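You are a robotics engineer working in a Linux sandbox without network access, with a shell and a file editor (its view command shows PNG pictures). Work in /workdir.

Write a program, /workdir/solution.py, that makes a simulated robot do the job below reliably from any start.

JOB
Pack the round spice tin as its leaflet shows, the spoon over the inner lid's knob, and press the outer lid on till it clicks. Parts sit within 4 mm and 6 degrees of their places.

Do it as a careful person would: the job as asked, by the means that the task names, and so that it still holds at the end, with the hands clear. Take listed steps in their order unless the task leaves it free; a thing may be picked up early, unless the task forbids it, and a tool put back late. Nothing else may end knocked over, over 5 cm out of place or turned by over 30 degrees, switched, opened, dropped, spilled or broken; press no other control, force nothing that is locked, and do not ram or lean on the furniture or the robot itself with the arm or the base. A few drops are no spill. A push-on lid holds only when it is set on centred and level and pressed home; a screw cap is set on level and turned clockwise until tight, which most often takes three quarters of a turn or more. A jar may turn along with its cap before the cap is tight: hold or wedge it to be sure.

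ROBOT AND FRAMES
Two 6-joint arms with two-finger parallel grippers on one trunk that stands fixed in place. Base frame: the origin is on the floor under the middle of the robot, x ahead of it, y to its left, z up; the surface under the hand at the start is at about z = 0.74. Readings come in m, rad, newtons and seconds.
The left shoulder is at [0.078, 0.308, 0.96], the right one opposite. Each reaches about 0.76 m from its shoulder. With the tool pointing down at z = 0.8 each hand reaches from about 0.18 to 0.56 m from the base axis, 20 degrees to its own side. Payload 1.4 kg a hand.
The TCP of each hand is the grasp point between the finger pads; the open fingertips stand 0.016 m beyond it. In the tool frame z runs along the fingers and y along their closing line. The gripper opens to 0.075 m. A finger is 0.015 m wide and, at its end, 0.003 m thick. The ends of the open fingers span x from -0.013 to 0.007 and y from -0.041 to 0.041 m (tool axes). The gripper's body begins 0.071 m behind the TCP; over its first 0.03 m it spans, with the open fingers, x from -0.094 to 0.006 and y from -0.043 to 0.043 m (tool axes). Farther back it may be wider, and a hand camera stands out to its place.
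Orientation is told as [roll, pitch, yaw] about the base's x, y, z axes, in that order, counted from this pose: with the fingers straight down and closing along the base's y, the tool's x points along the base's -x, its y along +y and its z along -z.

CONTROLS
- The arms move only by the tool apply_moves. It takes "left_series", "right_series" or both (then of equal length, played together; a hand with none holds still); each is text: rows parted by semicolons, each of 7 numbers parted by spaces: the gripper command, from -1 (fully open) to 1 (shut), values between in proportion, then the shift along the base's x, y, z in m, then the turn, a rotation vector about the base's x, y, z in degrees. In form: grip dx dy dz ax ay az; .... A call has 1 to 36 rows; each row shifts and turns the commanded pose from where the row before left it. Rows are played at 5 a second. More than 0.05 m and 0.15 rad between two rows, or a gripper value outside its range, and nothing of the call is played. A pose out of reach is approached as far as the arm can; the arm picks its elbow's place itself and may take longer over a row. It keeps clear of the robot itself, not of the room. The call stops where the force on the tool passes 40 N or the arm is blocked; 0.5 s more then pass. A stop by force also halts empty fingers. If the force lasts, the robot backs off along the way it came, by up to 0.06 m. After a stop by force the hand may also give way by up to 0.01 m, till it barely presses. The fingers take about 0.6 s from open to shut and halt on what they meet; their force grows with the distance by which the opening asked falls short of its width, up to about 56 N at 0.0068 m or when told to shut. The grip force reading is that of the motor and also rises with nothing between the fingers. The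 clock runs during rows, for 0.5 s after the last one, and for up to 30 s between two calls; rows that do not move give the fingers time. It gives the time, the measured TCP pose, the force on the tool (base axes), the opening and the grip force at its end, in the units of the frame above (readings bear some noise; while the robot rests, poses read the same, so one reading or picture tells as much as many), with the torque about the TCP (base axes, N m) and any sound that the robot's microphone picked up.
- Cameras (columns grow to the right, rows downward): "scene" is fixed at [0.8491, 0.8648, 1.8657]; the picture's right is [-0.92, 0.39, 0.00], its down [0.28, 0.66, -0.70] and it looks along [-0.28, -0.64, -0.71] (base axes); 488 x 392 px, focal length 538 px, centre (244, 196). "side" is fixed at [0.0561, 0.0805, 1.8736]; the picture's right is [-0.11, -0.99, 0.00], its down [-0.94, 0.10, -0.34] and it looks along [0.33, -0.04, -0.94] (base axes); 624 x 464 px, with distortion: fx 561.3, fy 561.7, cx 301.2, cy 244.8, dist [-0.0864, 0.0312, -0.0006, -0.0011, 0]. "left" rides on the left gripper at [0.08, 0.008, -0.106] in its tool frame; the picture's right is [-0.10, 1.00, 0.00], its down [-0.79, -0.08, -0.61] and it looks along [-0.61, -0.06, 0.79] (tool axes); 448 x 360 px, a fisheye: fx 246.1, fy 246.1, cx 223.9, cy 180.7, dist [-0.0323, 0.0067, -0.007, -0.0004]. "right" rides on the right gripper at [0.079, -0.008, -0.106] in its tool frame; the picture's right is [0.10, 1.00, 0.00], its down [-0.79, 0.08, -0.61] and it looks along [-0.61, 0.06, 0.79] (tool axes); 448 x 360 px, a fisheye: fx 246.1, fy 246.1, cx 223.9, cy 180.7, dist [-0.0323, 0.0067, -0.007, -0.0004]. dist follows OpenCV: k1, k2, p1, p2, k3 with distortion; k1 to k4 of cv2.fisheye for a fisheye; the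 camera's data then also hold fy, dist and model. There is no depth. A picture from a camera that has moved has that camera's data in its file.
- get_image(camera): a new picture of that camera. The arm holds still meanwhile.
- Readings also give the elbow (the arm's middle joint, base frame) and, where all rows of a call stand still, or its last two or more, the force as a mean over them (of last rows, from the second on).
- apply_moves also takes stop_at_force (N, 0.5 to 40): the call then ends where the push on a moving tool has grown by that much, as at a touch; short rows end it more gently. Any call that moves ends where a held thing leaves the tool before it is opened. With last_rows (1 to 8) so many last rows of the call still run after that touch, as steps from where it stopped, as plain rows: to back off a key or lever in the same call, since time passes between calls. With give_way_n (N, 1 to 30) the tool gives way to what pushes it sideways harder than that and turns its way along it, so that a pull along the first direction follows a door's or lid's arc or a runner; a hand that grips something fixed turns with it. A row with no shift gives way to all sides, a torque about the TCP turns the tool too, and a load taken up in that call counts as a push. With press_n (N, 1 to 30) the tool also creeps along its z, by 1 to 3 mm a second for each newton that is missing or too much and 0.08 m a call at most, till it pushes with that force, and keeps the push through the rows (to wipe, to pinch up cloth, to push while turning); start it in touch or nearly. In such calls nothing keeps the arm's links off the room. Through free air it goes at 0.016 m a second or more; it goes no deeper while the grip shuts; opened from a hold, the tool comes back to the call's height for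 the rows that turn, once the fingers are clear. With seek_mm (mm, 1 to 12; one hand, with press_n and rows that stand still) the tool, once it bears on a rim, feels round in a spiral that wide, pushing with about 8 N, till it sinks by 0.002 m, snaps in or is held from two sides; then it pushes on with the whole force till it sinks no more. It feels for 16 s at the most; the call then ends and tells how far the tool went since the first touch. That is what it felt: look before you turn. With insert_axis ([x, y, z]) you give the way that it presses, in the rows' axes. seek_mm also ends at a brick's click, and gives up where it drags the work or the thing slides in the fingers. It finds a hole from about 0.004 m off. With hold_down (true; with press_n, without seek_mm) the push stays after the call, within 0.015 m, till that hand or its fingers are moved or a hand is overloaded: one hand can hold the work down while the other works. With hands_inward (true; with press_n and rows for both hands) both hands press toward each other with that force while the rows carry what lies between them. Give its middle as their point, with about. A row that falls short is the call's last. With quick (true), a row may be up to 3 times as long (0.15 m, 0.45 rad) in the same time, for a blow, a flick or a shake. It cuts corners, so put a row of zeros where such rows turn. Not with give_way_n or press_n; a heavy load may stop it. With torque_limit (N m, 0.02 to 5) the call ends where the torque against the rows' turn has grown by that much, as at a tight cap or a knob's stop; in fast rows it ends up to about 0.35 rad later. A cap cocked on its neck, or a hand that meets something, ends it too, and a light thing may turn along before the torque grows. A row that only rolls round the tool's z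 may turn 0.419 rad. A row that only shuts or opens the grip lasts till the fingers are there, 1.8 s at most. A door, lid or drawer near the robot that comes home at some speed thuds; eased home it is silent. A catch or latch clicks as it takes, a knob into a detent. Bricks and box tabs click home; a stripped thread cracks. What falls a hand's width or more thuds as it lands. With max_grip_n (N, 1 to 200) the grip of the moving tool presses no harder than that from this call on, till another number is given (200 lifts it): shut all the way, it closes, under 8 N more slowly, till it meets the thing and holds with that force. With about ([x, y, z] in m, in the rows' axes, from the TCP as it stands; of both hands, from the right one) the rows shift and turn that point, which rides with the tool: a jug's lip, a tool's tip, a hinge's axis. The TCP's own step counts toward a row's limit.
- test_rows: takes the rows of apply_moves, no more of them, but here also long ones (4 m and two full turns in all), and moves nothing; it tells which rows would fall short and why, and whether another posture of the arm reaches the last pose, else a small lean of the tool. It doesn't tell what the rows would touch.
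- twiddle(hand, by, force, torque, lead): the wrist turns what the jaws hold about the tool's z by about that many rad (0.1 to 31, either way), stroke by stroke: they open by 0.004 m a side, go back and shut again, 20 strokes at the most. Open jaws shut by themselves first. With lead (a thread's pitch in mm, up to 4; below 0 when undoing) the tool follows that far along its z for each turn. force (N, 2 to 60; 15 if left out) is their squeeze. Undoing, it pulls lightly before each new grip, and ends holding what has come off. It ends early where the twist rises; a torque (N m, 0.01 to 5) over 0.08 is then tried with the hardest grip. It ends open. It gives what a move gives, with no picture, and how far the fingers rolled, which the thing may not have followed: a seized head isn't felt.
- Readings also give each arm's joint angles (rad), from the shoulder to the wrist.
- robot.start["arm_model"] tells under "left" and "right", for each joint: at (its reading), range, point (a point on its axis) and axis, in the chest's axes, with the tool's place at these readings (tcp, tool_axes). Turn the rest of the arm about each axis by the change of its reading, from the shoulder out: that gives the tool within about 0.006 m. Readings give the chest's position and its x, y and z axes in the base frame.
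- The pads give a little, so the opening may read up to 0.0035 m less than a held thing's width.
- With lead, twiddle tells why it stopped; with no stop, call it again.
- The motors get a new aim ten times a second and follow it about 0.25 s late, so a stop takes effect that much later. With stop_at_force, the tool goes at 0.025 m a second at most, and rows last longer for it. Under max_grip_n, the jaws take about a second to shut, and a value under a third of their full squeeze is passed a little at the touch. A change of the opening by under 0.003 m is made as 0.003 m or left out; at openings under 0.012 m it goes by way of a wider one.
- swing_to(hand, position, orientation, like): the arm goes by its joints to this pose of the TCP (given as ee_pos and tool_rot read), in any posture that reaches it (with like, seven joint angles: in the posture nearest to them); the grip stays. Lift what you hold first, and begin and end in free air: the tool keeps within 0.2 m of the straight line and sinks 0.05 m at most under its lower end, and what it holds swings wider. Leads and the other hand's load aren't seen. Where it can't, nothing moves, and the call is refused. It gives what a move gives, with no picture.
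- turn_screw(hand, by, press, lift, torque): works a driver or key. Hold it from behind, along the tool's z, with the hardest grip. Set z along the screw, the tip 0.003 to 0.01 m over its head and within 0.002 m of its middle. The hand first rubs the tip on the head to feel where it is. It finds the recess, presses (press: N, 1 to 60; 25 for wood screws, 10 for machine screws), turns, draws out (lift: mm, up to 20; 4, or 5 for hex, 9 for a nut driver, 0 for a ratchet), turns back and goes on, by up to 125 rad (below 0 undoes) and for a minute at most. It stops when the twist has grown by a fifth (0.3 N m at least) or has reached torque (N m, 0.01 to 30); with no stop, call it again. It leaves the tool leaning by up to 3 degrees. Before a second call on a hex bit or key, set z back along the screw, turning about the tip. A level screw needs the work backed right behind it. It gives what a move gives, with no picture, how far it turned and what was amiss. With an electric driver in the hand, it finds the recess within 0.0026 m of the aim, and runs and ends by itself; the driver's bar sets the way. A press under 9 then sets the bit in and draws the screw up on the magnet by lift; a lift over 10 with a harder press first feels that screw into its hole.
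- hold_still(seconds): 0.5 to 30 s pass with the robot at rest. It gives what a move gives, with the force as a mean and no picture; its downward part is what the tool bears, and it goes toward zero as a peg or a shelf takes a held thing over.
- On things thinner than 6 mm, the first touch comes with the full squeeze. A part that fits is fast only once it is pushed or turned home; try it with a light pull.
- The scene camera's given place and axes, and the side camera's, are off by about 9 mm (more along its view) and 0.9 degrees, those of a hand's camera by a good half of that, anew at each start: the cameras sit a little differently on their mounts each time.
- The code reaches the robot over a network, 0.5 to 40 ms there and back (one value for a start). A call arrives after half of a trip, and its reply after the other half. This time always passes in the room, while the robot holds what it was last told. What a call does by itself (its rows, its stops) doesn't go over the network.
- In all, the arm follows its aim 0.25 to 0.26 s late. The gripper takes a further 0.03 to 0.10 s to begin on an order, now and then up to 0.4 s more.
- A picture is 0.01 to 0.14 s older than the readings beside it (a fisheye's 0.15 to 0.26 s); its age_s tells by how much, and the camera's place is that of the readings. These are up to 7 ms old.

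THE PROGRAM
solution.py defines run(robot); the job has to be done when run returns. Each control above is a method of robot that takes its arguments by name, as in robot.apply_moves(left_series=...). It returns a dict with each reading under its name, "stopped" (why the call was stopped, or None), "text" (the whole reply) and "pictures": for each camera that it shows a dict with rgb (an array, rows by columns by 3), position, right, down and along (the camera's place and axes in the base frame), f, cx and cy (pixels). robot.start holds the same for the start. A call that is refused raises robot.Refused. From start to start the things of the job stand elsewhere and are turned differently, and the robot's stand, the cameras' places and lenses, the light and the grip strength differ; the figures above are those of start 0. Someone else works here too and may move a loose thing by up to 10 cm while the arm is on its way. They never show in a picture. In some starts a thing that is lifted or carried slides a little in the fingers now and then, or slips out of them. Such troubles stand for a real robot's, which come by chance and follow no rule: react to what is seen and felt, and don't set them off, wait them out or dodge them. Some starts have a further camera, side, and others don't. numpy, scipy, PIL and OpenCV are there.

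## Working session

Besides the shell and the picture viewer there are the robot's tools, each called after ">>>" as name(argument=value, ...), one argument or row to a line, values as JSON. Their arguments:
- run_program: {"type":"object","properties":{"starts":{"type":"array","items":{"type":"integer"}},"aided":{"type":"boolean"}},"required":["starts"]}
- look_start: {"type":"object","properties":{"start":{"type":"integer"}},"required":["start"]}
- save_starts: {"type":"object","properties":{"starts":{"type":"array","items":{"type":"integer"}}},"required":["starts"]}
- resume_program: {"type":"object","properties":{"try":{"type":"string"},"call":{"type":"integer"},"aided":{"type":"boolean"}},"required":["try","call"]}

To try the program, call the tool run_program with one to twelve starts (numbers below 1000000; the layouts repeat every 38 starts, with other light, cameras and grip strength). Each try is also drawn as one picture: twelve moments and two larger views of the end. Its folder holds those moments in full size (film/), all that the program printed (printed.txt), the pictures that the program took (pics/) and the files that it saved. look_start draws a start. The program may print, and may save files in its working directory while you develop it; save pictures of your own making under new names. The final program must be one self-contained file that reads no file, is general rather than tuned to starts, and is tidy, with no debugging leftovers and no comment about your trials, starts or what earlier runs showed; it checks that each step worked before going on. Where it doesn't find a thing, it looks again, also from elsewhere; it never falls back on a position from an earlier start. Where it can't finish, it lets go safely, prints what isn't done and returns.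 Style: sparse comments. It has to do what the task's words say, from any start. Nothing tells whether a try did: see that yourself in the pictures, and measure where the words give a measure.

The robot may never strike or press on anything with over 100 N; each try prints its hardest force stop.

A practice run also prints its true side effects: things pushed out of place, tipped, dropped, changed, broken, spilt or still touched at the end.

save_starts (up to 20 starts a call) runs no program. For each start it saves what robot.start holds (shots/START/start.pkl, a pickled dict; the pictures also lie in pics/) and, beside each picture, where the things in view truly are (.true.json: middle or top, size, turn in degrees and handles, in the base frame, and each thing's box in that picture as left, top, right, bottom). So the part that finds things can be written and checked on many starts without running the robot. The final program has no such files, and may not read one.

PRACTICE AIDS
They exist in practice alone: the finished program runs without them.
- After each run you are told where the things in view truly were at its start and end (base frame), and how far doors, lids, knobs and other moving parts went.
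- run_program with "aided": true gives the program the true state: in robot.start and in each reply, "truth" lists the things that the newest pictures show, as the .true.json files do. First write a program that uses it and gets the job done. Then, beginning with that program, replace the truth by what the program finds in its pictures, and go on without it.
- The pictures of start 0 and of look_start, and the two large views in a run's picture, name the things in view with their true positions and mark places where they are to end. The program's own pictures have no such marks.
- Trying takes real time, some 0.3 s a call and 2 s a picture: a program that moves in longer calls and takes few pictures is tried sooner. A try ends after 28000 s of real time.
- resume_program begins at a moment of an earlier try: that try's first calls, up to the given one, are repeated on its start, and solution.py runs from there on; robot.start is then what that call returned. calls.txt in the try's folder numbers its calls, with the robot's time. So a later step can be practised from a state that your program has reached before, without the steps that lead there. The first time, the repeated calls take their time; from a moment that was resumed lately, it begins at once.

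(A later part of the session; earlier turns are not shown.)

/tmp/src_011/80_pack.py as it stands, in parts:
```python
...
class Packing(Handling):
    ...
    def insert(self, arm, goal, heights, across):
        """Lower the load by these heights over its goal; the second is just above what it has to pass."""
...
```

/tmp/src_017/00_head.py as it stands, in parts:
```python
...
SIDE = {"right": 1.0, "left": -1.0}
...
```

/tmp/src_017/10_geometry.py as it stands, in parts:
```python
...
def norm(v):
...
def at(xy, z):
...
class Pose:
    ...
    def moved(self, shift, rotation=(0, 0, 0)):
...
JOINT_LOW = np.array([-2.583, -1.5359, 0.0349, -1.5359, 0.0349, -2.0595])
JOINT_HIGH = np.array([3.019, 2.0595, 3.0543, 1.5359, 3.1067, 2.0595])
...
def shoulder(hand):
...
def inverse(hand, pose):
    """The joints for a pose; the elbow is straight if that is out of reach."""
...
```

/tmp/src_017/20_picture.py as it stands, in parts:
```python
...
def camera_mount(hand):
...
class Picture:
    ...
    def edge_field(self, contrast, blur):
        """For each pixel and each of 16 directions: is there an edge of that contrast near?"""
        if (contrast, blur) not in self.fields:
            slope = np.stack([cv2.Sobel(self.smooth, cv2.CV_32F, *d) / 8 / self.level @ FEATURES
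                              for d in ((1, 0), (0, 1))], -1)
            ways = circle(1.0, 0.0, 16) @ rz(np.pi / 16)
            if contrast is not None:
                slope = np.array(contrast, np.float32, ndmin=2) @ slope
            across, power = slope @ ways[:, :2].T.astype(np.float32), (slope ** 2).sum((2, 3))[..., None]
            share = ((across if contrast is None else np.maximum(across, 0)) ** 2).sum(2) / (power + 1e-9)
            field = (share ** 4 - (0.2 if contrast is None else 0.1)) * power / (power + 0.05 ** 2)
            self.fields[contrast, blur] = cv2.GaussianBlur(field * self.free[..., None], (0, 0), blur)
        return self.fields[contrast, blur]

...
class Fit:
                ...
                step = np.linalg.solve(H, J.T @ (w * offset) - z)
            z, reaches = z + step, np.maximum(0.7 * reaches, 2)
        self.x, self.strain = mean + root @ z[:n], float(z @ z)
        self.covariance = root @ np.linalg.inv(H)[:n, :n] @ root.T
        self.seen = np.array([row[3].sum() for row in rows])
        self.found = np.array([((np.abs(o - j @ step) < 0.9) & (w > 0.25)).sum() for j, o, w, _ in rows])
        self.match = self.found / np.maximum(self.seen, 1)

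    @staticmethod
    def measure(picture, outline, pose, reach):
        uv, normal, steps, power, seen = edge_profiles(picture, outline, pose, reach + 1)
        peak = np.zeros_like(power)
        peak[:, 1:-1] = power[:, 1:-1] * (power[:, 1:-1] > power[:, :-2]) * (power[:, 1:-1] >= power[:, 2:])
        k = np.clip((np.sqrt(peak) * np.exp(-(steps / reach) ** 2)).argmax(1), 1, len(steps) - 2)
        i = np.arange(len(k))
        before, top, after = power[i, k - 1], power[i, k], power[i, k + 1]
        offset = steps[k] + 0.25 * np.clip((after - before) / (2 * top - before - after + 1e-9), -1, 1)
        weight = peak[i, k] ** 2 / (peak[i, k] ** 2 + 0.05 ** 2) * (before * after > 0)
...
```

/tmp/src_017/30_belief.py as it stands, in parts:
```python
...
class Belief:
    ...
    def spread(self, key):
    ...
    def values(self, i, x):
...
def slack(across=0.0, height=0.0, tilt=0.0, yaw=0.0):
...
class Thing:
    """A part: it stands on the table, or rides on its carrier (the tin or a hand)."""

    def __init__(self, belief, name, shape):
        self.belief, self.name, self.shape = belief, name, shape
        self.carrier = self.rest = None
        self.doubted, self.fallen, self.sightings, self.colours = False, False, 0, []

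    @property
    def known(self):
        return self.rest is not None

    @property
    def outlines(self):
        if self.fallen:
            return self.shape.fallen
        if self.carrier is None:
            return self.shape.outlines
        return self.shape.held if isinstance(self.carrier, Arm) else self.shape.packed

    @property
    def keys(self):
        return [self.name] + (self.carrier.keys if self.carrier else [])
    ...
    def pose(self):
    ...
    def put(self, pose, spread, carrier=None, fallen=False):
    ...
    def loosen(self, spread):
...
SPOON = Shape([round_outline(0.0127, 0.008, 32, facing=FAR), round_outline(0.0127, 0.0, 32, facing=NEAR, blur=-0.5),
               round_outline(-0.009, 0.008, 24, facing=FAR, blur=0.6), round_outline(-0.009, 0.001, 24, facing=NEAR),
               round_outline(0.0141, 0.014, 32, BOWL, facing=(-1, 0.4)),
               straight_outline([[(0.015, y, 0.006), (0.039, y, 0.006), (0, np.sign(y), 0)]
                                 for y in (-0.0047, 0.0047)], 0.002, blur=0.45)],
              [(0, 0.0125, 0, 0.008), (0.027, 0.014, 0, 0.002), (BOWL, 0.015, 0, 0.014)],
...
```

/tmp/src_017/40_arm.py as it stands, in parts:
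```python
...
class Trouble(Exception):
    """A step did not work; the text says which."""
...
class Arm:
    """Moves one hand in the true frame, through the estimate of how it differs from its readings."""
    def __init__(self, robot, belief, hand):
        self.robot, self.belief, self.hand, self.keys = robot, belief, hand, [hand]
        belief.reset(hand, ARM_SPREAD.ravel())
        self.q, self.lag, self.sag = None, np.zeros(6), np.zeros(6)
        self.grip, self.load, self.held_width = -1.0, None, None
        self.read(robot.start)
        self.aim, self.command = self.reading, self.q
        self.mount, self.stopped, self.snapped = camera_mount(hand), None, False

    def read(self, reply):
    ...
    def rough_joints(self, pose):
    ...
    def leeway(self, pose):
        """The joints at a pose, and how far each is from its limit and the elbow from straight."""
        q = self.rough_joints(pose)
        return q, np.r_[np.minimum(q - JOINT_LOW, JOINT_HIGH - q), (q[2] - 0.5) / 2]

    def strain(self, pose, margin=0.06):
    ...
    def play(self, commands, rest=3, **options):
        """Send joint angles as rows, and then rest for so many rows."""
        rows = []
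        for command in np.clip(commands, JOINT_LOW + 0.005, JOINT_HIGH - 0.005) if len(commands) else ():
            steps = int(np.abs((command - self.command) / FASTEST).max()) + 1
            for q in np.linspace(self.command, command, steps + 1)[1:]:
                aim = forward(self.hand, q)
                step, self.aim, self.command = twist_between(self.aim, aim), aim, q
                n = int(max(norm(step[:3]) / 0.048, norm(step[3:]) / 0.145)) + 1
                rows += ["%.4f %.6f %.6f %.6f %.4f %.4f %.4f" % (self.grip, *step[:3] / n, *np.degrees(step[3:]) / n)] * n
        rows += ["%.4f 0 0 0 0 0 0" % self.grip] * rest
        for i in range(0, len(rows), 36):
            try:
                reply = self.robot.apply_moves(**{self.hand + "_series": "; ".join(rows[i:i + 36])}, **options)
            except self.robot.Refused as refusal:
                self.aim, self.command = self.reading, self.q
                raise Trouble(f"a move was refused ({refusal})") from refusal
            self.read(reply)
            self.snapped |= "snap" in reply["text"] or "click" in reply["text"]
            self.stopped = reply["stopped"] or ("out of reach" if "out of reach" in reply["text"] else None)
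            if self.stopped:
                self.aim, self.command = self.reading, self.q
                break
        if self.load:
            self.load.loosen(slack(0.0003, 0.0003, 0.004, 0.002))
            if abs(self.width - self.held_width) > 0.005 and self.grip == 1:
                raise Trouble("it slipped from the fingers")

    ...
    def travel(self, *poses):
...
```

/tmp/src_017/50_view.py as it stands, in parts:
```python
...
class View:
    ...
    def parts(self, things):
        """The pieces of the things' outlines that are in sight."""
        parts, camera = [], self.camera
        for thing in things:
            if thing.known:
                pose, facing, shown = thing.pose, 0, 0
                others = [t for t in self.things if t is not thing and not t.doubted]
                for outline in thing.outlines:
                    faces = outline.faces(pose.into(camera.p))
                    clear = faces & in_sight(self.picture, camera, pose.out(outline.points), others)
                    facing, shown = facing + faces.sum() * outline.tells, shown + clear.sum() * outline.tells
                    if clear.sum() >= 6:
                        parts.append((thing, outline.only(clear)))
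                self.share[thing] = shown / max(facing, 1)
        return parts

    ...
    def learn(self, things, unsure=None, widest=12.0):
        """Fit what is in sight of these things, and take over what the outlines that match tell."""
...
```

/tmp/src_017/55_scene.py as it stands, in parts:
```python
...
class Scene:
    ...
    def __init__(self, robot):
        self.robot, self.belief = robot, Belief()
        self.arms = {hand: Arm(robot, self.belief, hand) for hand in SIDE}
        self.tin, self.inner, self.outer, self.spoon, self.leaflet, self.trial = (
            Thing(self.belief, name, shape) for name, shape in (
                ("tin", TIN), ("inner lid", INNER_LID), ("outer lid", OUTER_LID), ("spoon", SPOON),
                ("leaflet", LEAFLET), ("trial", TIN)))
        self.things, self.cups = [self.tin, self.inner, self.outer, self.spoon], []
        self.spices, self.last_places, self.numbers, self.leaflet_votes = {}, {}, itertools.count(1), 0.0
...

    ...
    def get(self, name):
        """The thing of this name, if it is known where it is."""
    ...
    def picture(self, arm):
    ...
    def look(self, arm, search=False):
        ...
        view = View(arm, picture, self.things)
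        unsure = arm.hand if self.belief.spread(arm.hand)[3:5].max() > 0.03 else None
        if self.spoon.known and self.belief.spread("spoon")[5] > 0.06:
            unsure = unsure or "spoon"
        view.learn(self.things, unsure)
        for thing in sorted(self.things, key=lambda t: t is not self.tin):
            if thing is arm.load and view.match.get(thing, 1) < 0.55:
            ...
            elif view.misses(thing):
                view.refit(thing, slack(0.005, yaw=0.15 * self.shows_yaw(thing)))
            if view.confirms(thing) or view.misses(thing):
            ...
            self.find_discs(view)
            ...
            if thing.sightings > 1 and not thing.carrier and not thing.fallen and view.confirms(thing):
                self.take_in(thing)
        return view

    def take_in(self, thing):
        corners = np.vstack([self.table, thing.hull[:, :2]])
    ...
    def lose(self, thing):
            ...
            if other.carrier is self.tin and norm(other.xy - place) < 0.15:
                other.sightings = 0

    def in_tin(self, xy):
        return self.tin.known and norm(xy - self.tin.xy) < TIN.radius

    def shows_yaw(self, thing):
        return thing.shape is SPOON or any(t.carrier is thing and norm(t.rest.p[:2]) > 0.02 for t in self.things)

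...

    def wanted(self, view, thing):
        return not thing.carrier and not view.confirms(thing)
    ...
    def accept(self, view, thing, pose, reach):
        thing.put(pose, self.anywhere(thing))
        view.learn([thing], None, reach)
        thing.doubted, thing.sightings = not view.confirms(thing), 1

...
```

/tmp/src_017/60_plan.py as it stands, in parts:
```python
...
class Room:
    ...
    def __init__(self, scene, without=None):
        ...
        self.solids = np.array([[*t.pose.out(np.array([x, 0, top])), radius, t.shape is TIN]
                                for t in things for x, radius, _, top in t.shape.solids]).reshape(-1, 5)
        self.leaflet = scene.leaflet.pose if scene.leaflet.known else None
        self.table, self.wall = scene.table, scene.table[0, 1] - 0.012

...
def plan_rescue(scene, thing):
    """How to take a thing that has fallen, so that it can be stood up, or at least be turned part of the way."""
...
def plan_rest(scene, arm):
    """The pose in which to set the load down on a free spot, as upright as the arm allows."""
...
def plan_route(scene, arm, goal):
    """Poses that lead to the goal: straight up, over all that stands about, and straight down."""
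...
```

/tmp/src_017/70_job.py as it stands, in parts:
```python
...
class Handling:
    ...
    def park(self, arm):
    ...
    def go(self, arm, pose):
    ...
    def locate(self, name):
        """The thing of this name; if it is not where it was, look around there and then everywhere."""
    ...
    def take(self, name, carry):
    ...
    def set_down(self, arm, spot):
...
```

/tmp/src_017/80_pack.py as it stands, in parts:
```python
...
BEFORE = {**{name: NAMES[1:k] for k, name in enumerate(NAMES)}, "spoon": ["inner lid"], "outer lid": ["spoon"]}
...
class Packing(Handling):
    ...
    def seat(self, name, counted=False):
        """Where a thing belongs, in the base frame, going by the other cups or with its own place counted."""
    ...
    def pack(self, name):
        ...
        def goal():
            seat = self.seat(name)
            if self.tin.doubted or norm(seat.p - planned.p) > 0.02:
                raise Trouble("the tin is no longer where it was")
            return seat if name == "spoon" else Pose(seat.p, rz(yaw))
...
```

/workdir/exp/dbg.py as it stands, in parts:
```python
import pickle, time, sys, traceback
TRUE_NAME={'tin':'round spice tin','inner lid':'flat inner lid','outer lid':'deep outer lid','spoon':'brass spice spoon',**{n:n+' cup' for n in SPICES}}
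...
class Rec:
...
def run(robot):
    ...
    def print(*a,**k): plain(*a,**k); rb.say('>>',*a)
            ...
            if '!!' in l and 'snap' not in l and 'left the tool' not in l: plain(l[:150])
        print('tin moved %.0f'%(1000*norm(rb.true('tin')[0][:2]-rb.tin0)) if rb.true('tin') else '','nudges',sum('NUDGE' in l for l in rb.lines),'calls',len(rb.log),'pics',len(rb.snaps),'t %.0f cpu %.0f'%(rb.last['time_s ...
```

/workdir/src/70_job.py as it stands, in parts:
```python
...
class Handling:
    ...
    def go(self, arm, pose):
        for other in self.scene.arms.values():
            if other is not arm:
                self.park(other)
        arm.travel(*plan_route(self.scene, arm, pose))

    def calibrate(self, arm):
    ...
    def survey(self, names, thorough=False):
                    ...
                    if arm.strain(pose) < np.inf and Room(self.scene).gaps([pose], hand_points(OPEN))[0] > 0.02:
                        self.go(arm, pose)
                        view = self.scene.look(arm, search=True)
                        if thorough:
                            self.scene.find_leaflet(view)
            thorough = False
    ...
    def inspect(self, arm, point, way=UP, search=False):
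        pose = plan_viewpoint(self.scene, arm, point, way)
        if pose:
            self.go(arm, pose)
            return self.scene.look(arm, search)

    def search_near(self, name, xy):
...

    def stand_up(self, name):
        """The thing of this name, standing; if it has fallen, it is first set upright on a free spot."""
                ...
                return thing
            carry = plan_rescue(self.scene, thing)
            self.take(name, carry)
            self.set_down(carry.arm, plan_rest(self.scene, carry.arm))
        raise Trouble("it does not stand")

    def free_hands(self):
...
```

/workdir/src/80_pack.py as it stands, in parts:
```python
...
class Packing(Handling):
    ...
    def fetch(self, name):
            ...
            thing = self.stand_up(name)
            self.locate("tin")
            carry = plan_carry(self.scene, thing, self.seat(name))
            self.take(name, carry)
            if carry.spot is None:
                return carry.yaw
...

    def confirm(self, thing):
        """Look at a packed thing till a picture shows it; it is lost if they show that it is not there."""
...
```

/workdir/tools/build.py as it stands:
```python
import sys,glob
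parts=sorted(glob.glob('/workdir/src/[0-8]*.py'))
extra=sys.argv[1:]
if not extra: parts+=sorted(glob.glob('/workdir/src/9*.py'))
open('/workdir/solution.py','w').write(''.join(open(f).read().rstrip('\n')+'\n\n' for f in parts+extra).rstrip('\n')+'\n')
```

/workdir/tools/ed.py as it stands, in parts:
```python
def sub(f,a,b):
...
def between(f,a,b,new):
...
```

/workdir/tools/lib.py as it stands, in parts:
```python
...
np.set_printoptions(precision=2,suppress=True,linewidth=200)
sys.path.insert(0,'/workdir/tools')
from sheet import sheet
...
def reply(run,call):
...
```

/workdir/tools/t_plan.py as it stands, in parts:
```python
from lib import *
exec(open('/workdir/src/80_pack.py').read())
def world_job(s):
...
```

```bash
cd /workdir/tools; cat > /tmp/e1.py <<'E'
import sys; sys.path.insert(0,'/workdir/tools')
from ed import *
# a stop halts both arms
sub('40_arm.py','''        self.mount, self.stopped, self.snapped = camera_mount(hand), None, False
''','''        self.mount, self.other, self.stopped, self.snapped = camera_mount(hand), None, None, False
''')
sub('40_arm.py','''        self.read(robot.start)
        self.aim, self.command = self.reading, self.q
''','''        self.read(robot.start)
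        self.halted()
''')
sub('40_arm.py','''    @staticmethod
    def faults(errors):''','''    def halted(self):
        """The next rows count from where the arm stands."""
        self.aim, self.command = self.reading, self.q

    @staticmethod
    def faults(errors):''')
sub('40_arm.py','''                self.aim, self.command = self.reading, self.q
                raise Trouble(f"a move''','''                self.halted()
                raise Trouble(f"a move''')
sub('40_arm.py','''            if self.stopped:
                self.aim, self.command = self.reading, self.q
                break
''','''            if reply["stopped"]:
                self.other.read(reply)
                self.other.halted()
            if self.stopped:
                self.halted()
                break
''')
sub('40_arm.py','''        """The joints at a pose, and how far each is from its limit and the elbow from straight."""
        q = self.rough_joints(pose)
        return q, np.r_[np.minimum(q - JOINT_LOW, JOINT_HIGH - q), (q[2] - 0.5) / 2]
''','''        """The joints at a pose, and how far each is from its limit and the elbow from straight, as read or truly."""
        q = np.array([self.rough_joints(pose), inverse(self.hand, pose)])
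        return q[0], np.c_[np.minimum(q - JOINT_LOW, JOINT_HIGH - q), (q[:, 2] - 0.5) / 2].min(0)
''')
sub('55_scene.py','''        self.arms = {hand: Arm(robot, self.belief, hand) for hand in SIDE}
''','''        self.arms = {hand: Arm(robot, self.belief, hand) for hand in SIDE}
        self.arms["left"].other, self.arms["right"].other = self.arms["right"], self.arms["left"]
''')
sub('70_job.py','''        for other in self.scene.arms.values():
            if other is not arm:
                self.park(other)
        arm.travel(*plan_route(self.scene, arm, pose))
''','''        self.park(arm.other)
        arm.travel(*plan_route(self.scene, arm, pose))

    def look_from(self, arm, pose, search):
        """The view from this pose; None if the hand does not get there."""
        try:
            self.go(arm, pose)
        except Trouble as trouble:
            print(f"On the way to look: {trouble}")
            return None
        return self.scene.look(arm, search)
''')
sub('70_job.py','''                        self.go(arm, pose)
                        view = self.scene.look(arm, search=True)
                        if thorough:
''','''                        view = self.look_from(arm, pose, search=True)
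                        if view and thorough:
''')
sub('70_job.py','''        if pose:
            self.go(arm, pose)
            return self.scene.look(arm, search)
''','''        return pose and self.look_from(arm, pose, search)
''')
sub('70_job.py','''            carry = plan_rescue(self.scene, thing)
            self.take(name, carry)
            self.set_down(carry.arm, plan_rest(self.scene, carry.arm))
        raise Trouble("it does not stand")
''','''            self.set_aside(name)
        raise Trouble("it does not stand")
''')
sub('70_job.py','''    def stand_up(self, name):''','''    def set_aside(self, name):
        carry = plan_rescue(self.scene, self.scene.get(name))
        self.take(name, carry)
        self.set_down(carry.arm, plan_rest(self.scene, carry.arm))

    def stand_up(self, name):''')
# shoulders
sub('60_plan.py','''                                for t in things for x, radius, _, top in t.shape.solids]).reshape(-1, 5)
''','''                                for t in things for x, radius, _, top in t.shape.solids]
                               + [[*at(shoulder(hand), 1.25), 0.062, False] for hand in SIDE])
''')
# memory
sub('20_picture.py','''        if (contrast, blur) not in self.fields:
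''','''        if (contrast, blur) not in self.fields:
            self.fields = dict(list(self.fields.items())[-4:])
''')
sub('55_scene.py','''                self.take_in(thing)
        return view
''','''                self.take_in(thing)
        picture.fields = {}
        return view
''')
# the tin's turn
sub('50_view.py','''if t is not thing and not t.doubted]''','''if t is not thing and (t.carrier or not t.doubted)]''')
sub('55_scene.py','''        unsure = arm.hand if self.belief.spread(arm.hand)[3:5].max() > 0.03 else None
        if self.spoon.known and self.belief.spread("spoon")[5] > 0.06:
            unsure = unsure or "spoon"
        view.learn(self.things, unsure)
''','''        unsure = [arm.hand] * bool(self.belief.spread(arm.hand)[3:5].max() > 0.03)
        unsure += [thing.name for thing in (self.tin, self.spoon) if thing.known and not thing.turn_known]
        view.learn(self.things, *unsure[:1])
''')
sub('55_scene.py','''slack(0.005, yaw=0.15 * self.shows_yaw(thing)))''','''slack(0.005, yaw=self.turn_spread(thing, 0.01)))''')
sub('30_belief.py','''    @property
    def outlines(self):
        if self.fallen:''','''    @property
    def turn_known(self):
        return self.belief.spread(self.name)[5] < 0.06

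    @property
    def outlines(self):
        if self.fallen:''')
between('55_scene.py','''    def shows_yaw(self, thing):''','''    def wanted(self''','''    def turn_spread(self, thing, shift):
        """How far a thing may have turned that has shifted so far; nil if it is round and looks the same."""
        if thing.shape is SPOON:
            return 0.15
        return min(3 * shift, 0.15) * any(t.carrier is thing and norm(t.rest.p[:2]) > 0.02 for t in self.things)

    @staticmethod
    def anywhere(thing):
        return slack(0.1, 0.0003, 0.002, 0.3 * (thing.shape is SPOON))

''')
sub('55_scene.py','''        thing.put(pose, self.anywhere(thing))
        view.learn([thing], None, reach)
''','''        if thing is self.tin and thing.known:
            thing.loosen(slack(0.1, yaw=self.turn_spread(thing, norm(pose.p - thing.pose.p))))
            thing.rest = thing.rest.moved(at(pose.p[:2] - thing.xy, 0))
        else:
            thing.put(pose, self.anywhere(thing))
        view.learn([thing], None, reach)
''')
sub('55_scene.py','''                other.sightings = 0

    def in_tin''','''                other.sightings = 0
                other.loosen(slack(0.002, yaw=self.turn_spread(other, 0.002)))

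    def in_tin''')
sub('80_pack.py','''                    self.locate("tin")
                    for earlier in BEFORE[name]:
''','''                    self.locate("tin")
                    self.uncover()
                    for earlier in BEFORE[name]:
''')
sub('80_pack.py','''    def confirm(self, thing):''','''    def uncover(self):
        """Take the inner lid off again if the cups under it, which show the way for the spoon, may have turned."""
        if self.scene.inner.carrier is self.tin and not self.scene.spoon.carrier and not self.tin.turn_known:
            self.set_aside("inner lid")
            for cup in self.scene.cups:
                cup.sightings = 0

    def confirm(self, thing):''')
E
python3 /tmp/e1.py; grep -n "shows_yaw" ../src/*.py; cat t_plan.py
```

```text
from lib import *
exec(open('/workdir/src/80_pack.py').read())
def world_job(s):
    T=truth(s); J=Packing(Dummy(start(s))); S=J.scene
    for h,a in S.arms.items(): S.pictures[h].cover_gripper(a.mount,a.width)
    for t in S.things: t.put(true_pose(t.name,T[TRUE_NAME[t.name]]),slack())
    for n in SPICES:
        c=S.spices[n]=S.new_cup(n,SPICES[n][0]); c.put(true_pose(n,T[TRUE_NAME[n]]),slack())
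    for t in S.things: S.take_in(t)
    L=T.get('spice tin leaflet')
    if L:
        yaw=wrap(2*np.radians(L['yaw']+90))/2 if abs(wrap(2*np.radians(L['yaw']))/2)>np.pi/4 else wrap(2*np.radians(L['yaw']))/2
        S.leaflet.put(Pose(at(np.array(L['centre'][:2])-.0965*along(yaw),TABLE),rz(yaw)),slack())
    return J
def jump(a,pose): a.q=a.joints_for(pose)
def dry(J,names=NAMES[1:]):
    S=J.scene; txt=[]; tot=0
    for n in names:
        t=S.named(n); w=n[:3]+':'
        for k in range(3):
            try:
                goal=J.seat(n); c=plan_carry(S,t,goal); a=c.arm
                for b in S.arms.values():
                    if b is not a: plan_route(S,b,PARK[b.hand]); jump(b,PARK[b.hand])
                tool=t.frame@c.grip.hold(c.turned,c.pitch); a.width=c.grip.opening; up=(t.shape.height-c.grip.point[2]+.048)*UP
                if visible_share(S,a,tool.moved(up),t)<.5: w+='(blind%s)'%('!' if plan_viewpoint(S,a,t.hull.mean(0),UP) is None else '')
                plan_route(S,a,tool.moved(up)); jump(a,tool); a.width=c.grip.width; S.grasped(a,t,c.grip); jump(a,tool.moved(.072*UP))
                dest=Pose(goal.p,goal.R if n=='spoon' else rz(c.yaw)) if c.spot is None else Pose(c.spot,rz(c.yaw)); dest=J.holding(a,dest); lift=(.03 if n in('inner lid','spoon','outer lid') and c.spot is None else .064)*UP
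                plan_route(S,a,dest.moved(lift)); jump(a,dest); S.released(a,t.pose.p[2],S.tin if c.spot is None else None); jump(a,dest.moved(.055*UP))
            except Trouble as e:
                w+='FAIL '+str(e)+' '; S.arms['right'].load=S.arms['left'].load=None; t.put(J.seat(n),slack(),S.tin); break
            w+='%s%d/%.0f '%(a.hand[0].upper() if c.spot is not None else '',np.degrees(c.pitch),c.cost)
            if c.spot is None: tot+=c.cost; break
        txt.append(w)
    return tot,''.join(txt)
if __name__=='__main__':
  for s in map(int,sys.argv[1:]) if sys.argv[1:] else range(38):
    t0=time.time(); tot,txt=dry(world_job(s)); print(s,'%.0fs %.0f'%(time.time()-t0,tot),txt,flush=True)
```

```bash
cd /workdir/tools; export OMP_NUM_THREADS=1 OPENBLAS_NUM_THREADS=1; cat > /tmp/e2.py <<'E'
import sys; sys.path.insert(0,'/workdir/tools')
from ed import *
sub('80_pack.py','''            if self.tin.doubted or norm(seat.p - planned.p) > 0.02:
''','''            if self.tin.doubted or norm(seat.p - planned.p) > 0.02 or name == "spoon" and not self.tin.turn_known:
''')
sub('/workdir/exp/dbg.py',"'t %.0f cpu %.0f'%(rb.last['time_s'],time.process_time()-t0))","'t %.0f cpu %.0f MB %d'%(rb.last['time_s'],time.process_time()-t0,resource.getrusage(0).ru_maxrss/1024))")
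sub('/workdir/exp/dbg.py',"import pickle, time, sys, traceback","import pickle, time, sys, traceback, resource")
E
python3 /tmp/e2.py; (python3 t_plan.py $(seq 0 18) > /tmp/p0.txt 2>&1 &) ; python3 t_plan.py $(seq 19 37) > /tmp/p1.txt 2>&1; sleep 20; cat /tmp/p0.txt /tmp/p1.txt | cut -c1-170
```

```text
0 14s 37 sal:20/1 fen:L25/6 8/2 chi:L14/6 0/2 tur:14/3 pep:L0/7 14/3 cor:L8/7 20/3 cum:25/11 inn:8/1 spo:14/6 out:25/3 
1 13s 31 sal:20/1 fen:L29/7 8/2 chi:L20/6 0/2 tur:0/3 pep:14/4 cor:20/3 cum:L8/10 0/7 inn:8/1 spo:L8/11 0/4 out:25/3 
2 15s 30 sal:L0/4 14/1 fen:8/2 chi:L8/6 0/2 tur:0/3 pep:14/4 cor:L14/6 14/3 cum:L8/11 14/8 inn:8/2 spo:R0/13 8/5 out:8/0 
3 17s 65 sal:25/2 fen:L14/14 35/10 chi:L8/6 14/2 tur:14/4 pep:35/9 cor:35/7 cum:L8/17 35/14 inn:25/3 spo:L0/15 29/10 out:29/3 
4 11s 35 sal:20/1 fen:L14/6 8/2 chi:0/3 tur:20/5 pep:29/6 cor:L20/6 14/3 cum:L8/11 0/7 inn:8/1 spo:R-20/18 0/5 out:14/1 
5 14s 32 sal:20/1 fen:20/5 chi:L14/6 0/2 tur:0/3 pep:14/3 cor:14/3 cum:L8/10 0/7 inn:8/1 spo:R0/11 0/4 out:25/2 
6 11s 40 sal:25/2 fen:L8/6 8/2 chi:L20/6 14/2 tur:0/3 pep:14/3 cor:35/7 cum:20/9 inn:8/1 spo:8/10 out:R45/7 8/1 
7 14s 38 sal:L8/4 14/1 fen:L20/6 8/2 chi:L20/7 14/3 tur:14/3 pep:25/5 cor:L25/7 25/4 cum:L8/12 20/9 inn:14/1 spo:14/7 out:25/2 
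8 15s 45 sal:25/2 fen:L40/12 8/4 chi:L14/7 20/3 tur:14/3 pep:35/10 cor:L29/8 14/3 cum:L8/11 14/8 inn:8/1 spo:L0/11 20/6 out:29/4 
9 13s 43 sal:25/3 fen:L8/9 25/6 chi:L35/10 25/5 tur:14/3 pep:L25/8 14/4 cor:L45/10 20/4 cum:20/9 inn:8/1 spo:14/7 out:25/3 
10 13s 31 sal:25/2 fen:L14/6 8/2 chi:L8/6 14/2 tur:0/3 pep:L25/8 14/4 cor:L8/6 14/3 cum:14/8 inn:8/1 spo:L0/11 8/4 out:R40/6 8/0 
11 12s 36 sal:L8/3 8/0 fen:25/5 chi:L20/6 0/2 tur:14/3 pep:14/4 cor:L29/7 14/3 cum:L8/11 8/7 inn:8/2 spo:14/9 out:8/1 
12 15s 55 sal:L14/5 20/1 fen:L35/13 -10/8 chi:L14/6 14/2 tur:14/3 pep:35/8 cor:29/6 cum:29/13 inn:20/3 spo:L8/14 25/8 out:25/2 
13 17s 30 sal:L8/4 8/0 fen:L14/6 8/2 chi:L14/5 0/2 tur:L8/7 0/3 pep:L8/7 14/4 cor:L56/12 14/3 cum:L40/13 8/7 inn:8/1 spo:L8/9 14/5 out:20/1 
14 15s 31 sal:8/0 fen:L25/6 8/2 chi:L25/7 0/2 tur:14/3 pep:20/4 cor:L29/8 20/3 cum:L8/11 14/8 inn:8/1 spo:L8/9 8/5 out:14/1 
15 12s 42 sal:14/0 fen:L8/6 8/3 chi:L50/11 14/3 tur:20/5 pep:L8/8 20/4 cor:L14/7 25/4 cum:25/12 inn:14/2 spo:20/8 out:20/2 
16 16s 37 sal:L8/4 8/0 fen:25/6 chi:L8/6 0/2 tur:14/3 pep:14/4 cor:L14/6 14/3 cum:L8/11 8/8 inn:8/1 spo:L0/11 8/4 out:35/5 
17 13s 37 sal:L8/4 14/0 fen:L40/9 8/2 chi:L40/8 0/2 tur:14/3 pep:29/7 cor:L14/7 25/4 cum:L8/13 20/10 inn:14/1 spo:R35/19 14/6 out:25/2 
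18 15s 32 sal:29/3 fen:8/3 chi:L8/5 0/2 tur:L20/7 14/3 pep:14/4 cor:L50/10 14/3 cum:L8/11 14/8 inn:8/1 spo:L8/9 8/4 out:R50/8 8/0 
19 15s 32 sal:20/2 fen:8/2 chi:14/2 tur:L14/6 14/3 pep:14/4 cor:29/5 cum:L8/11 8/7 inn:8/1 spo:R0/12 0/4 out:20/2 
20 15s 34 sal:L8/4 8/0 fen:14/4 chi:L20/6 14/2 tur:0/3 pep:0/5 cor:29/5 cum:8/8 inn:0/2 spo:R8/11 8/4 out:8/1 
21 14s 45 sal:L45/8 14/0 fen:L25/8 8/3 chi:L8/6 14/2 tur:14/3 pep:L8/7 20/4 cor:25/4 cum:29/15 inn:14/1 spo:14/11 out:R45/8 20/1 
22 14s 38 sal:29/3 fen:R29/7 8/2 chi:14/2 tur:14/3 pep:29/7 cor:L25/7 20/3 cum:L8/12 20/9 inn:8/1 spo:L14/11 14/6 out:14/1 
23 17s 42 sal:L8/4 14/1 fen:L29/9 14/4 chi:L25/7 14/3 tur:14/3 pep:L8/9 20/5 cor:29/5 cum:25/12 inn:14/2 spo:R0/12 20/6 out:20/1 
24 13s 29 sal:8/0 fen:L29/7 8/2 chi:L8/6 0/2 tur:L29/8 0/3 pep:20/5 cor:L0/7 14/3 cum:L8/10 0/7 inn:8/1 spo:14/5 out:8/0 
25 17s 36 sal:L8/4 14/0 fen:L29/7 8/2 chi:L8/5 0/2 tur:0/3 pep:20/4 cor:L29/8 25/4 cum:L8/13 20/10 inn:14/1 spo:L14/11 14/6 out:29/3 
26 14s 32 sal:14/0 fen:L40/8 8/2 chi:25/5 tur:L8/6 14/3 pep:L25/7 14/3 cor:L56/12 20/3 cum:L8/11 14/8 inn:8/1 spo:8/5 out:14/1 
27 12s 37 sal:8/0 fen:20/4 chi:L8/6 14/2 tur:14/3 pep:(blind)L0/7 14/3 cor:29/5 cum:L8/10 0/7 inn:8/2 spo:0/9 out:14/1 
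28 11s 33 sal:0/1 fen:8/2 chi:L8/5 0/2 tur:(blind)0/4 pep:14/4 cor:29/5 cum:14/9 inn:8/1 spo:R8/10 0/4 out:14/1 
29 16s 51 sal:L25/6 20/1 fen:L35/11 14/5 chi:25/6 tur:L14/7 14/3 pep:25/6 cor:L8/8 29/5 cum:29/13 inn:20/2 spo:L8/12 20/8 out:20/1 
30 15s 53 sal:L25/5 20/1 fen:-10/7 chi:20/3 tur:14/3 pep:29/7 cor:L40/10 29/5 cum:L8/16 29/13 inn:20/2 spo:R0/13 25/8 out:29/3 
31 12s 40 sal:29/4 fen:8/2 chi:L14/5 0/2 tur:20/4 pep:L8/7 14/4 cor:L8/7 25/4 cum:20/10 inn:14/1 spo:14/8 out:R40/6 14/1 
32 10s 33 sal:8/0 fen:8/2 chi:L20/6 0/2 tur:0/3 pep:14/3 cor:29/4 cum:L20/11 8/7 inn:8/1 spo:0/7 out:20/2 
33 13s 35 sal:20/1 fen:L14/6 8/3 chi:L-20/8 14/2 tur:(blind)0/4 pep:0/6 cor:25/4 cum:L8/11 0/7 inn:0/3 spo:L8/8 0/4 out:8/0 
34 12s 37 sal:25/2 fen:20/5 chi:L14/6 0/3 tur:0/3 pep:14/3 cor:14/4 cum:L8/11 14/8 inn:8/1 spo:L-20/13 8/4 out:25/2 
35 12s 64 sal:L20/6 25/2 fen:29/9 chi:14/2 tur:L8/7 14/4 pep:35/8 cor:35/7 cum:L45/20 35/14 inn:25/3 spo:29/12 out:25/3 
36 13s 36 sal:L8/4 8/1 fen:20/5 chi:L20/6 0/3 tur:0/3 pep:L14/8 14/4 cor:20/4 cum:8/8 inn:8/1 spo:R0/11 0/5 out:25/3 
37 13s 42 sal:29/5 fen:25/6 chi:L25/6 0/3 tur:14/4 pep:14/4 cor:L56/13 20/3 cum:L56/18 14/8 inn:8/1 spo:8/5 out:25/3 
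```

```bash
cd /workdir; python3 tools/build.py exp/dbg.py
```

```text
(no output)
```

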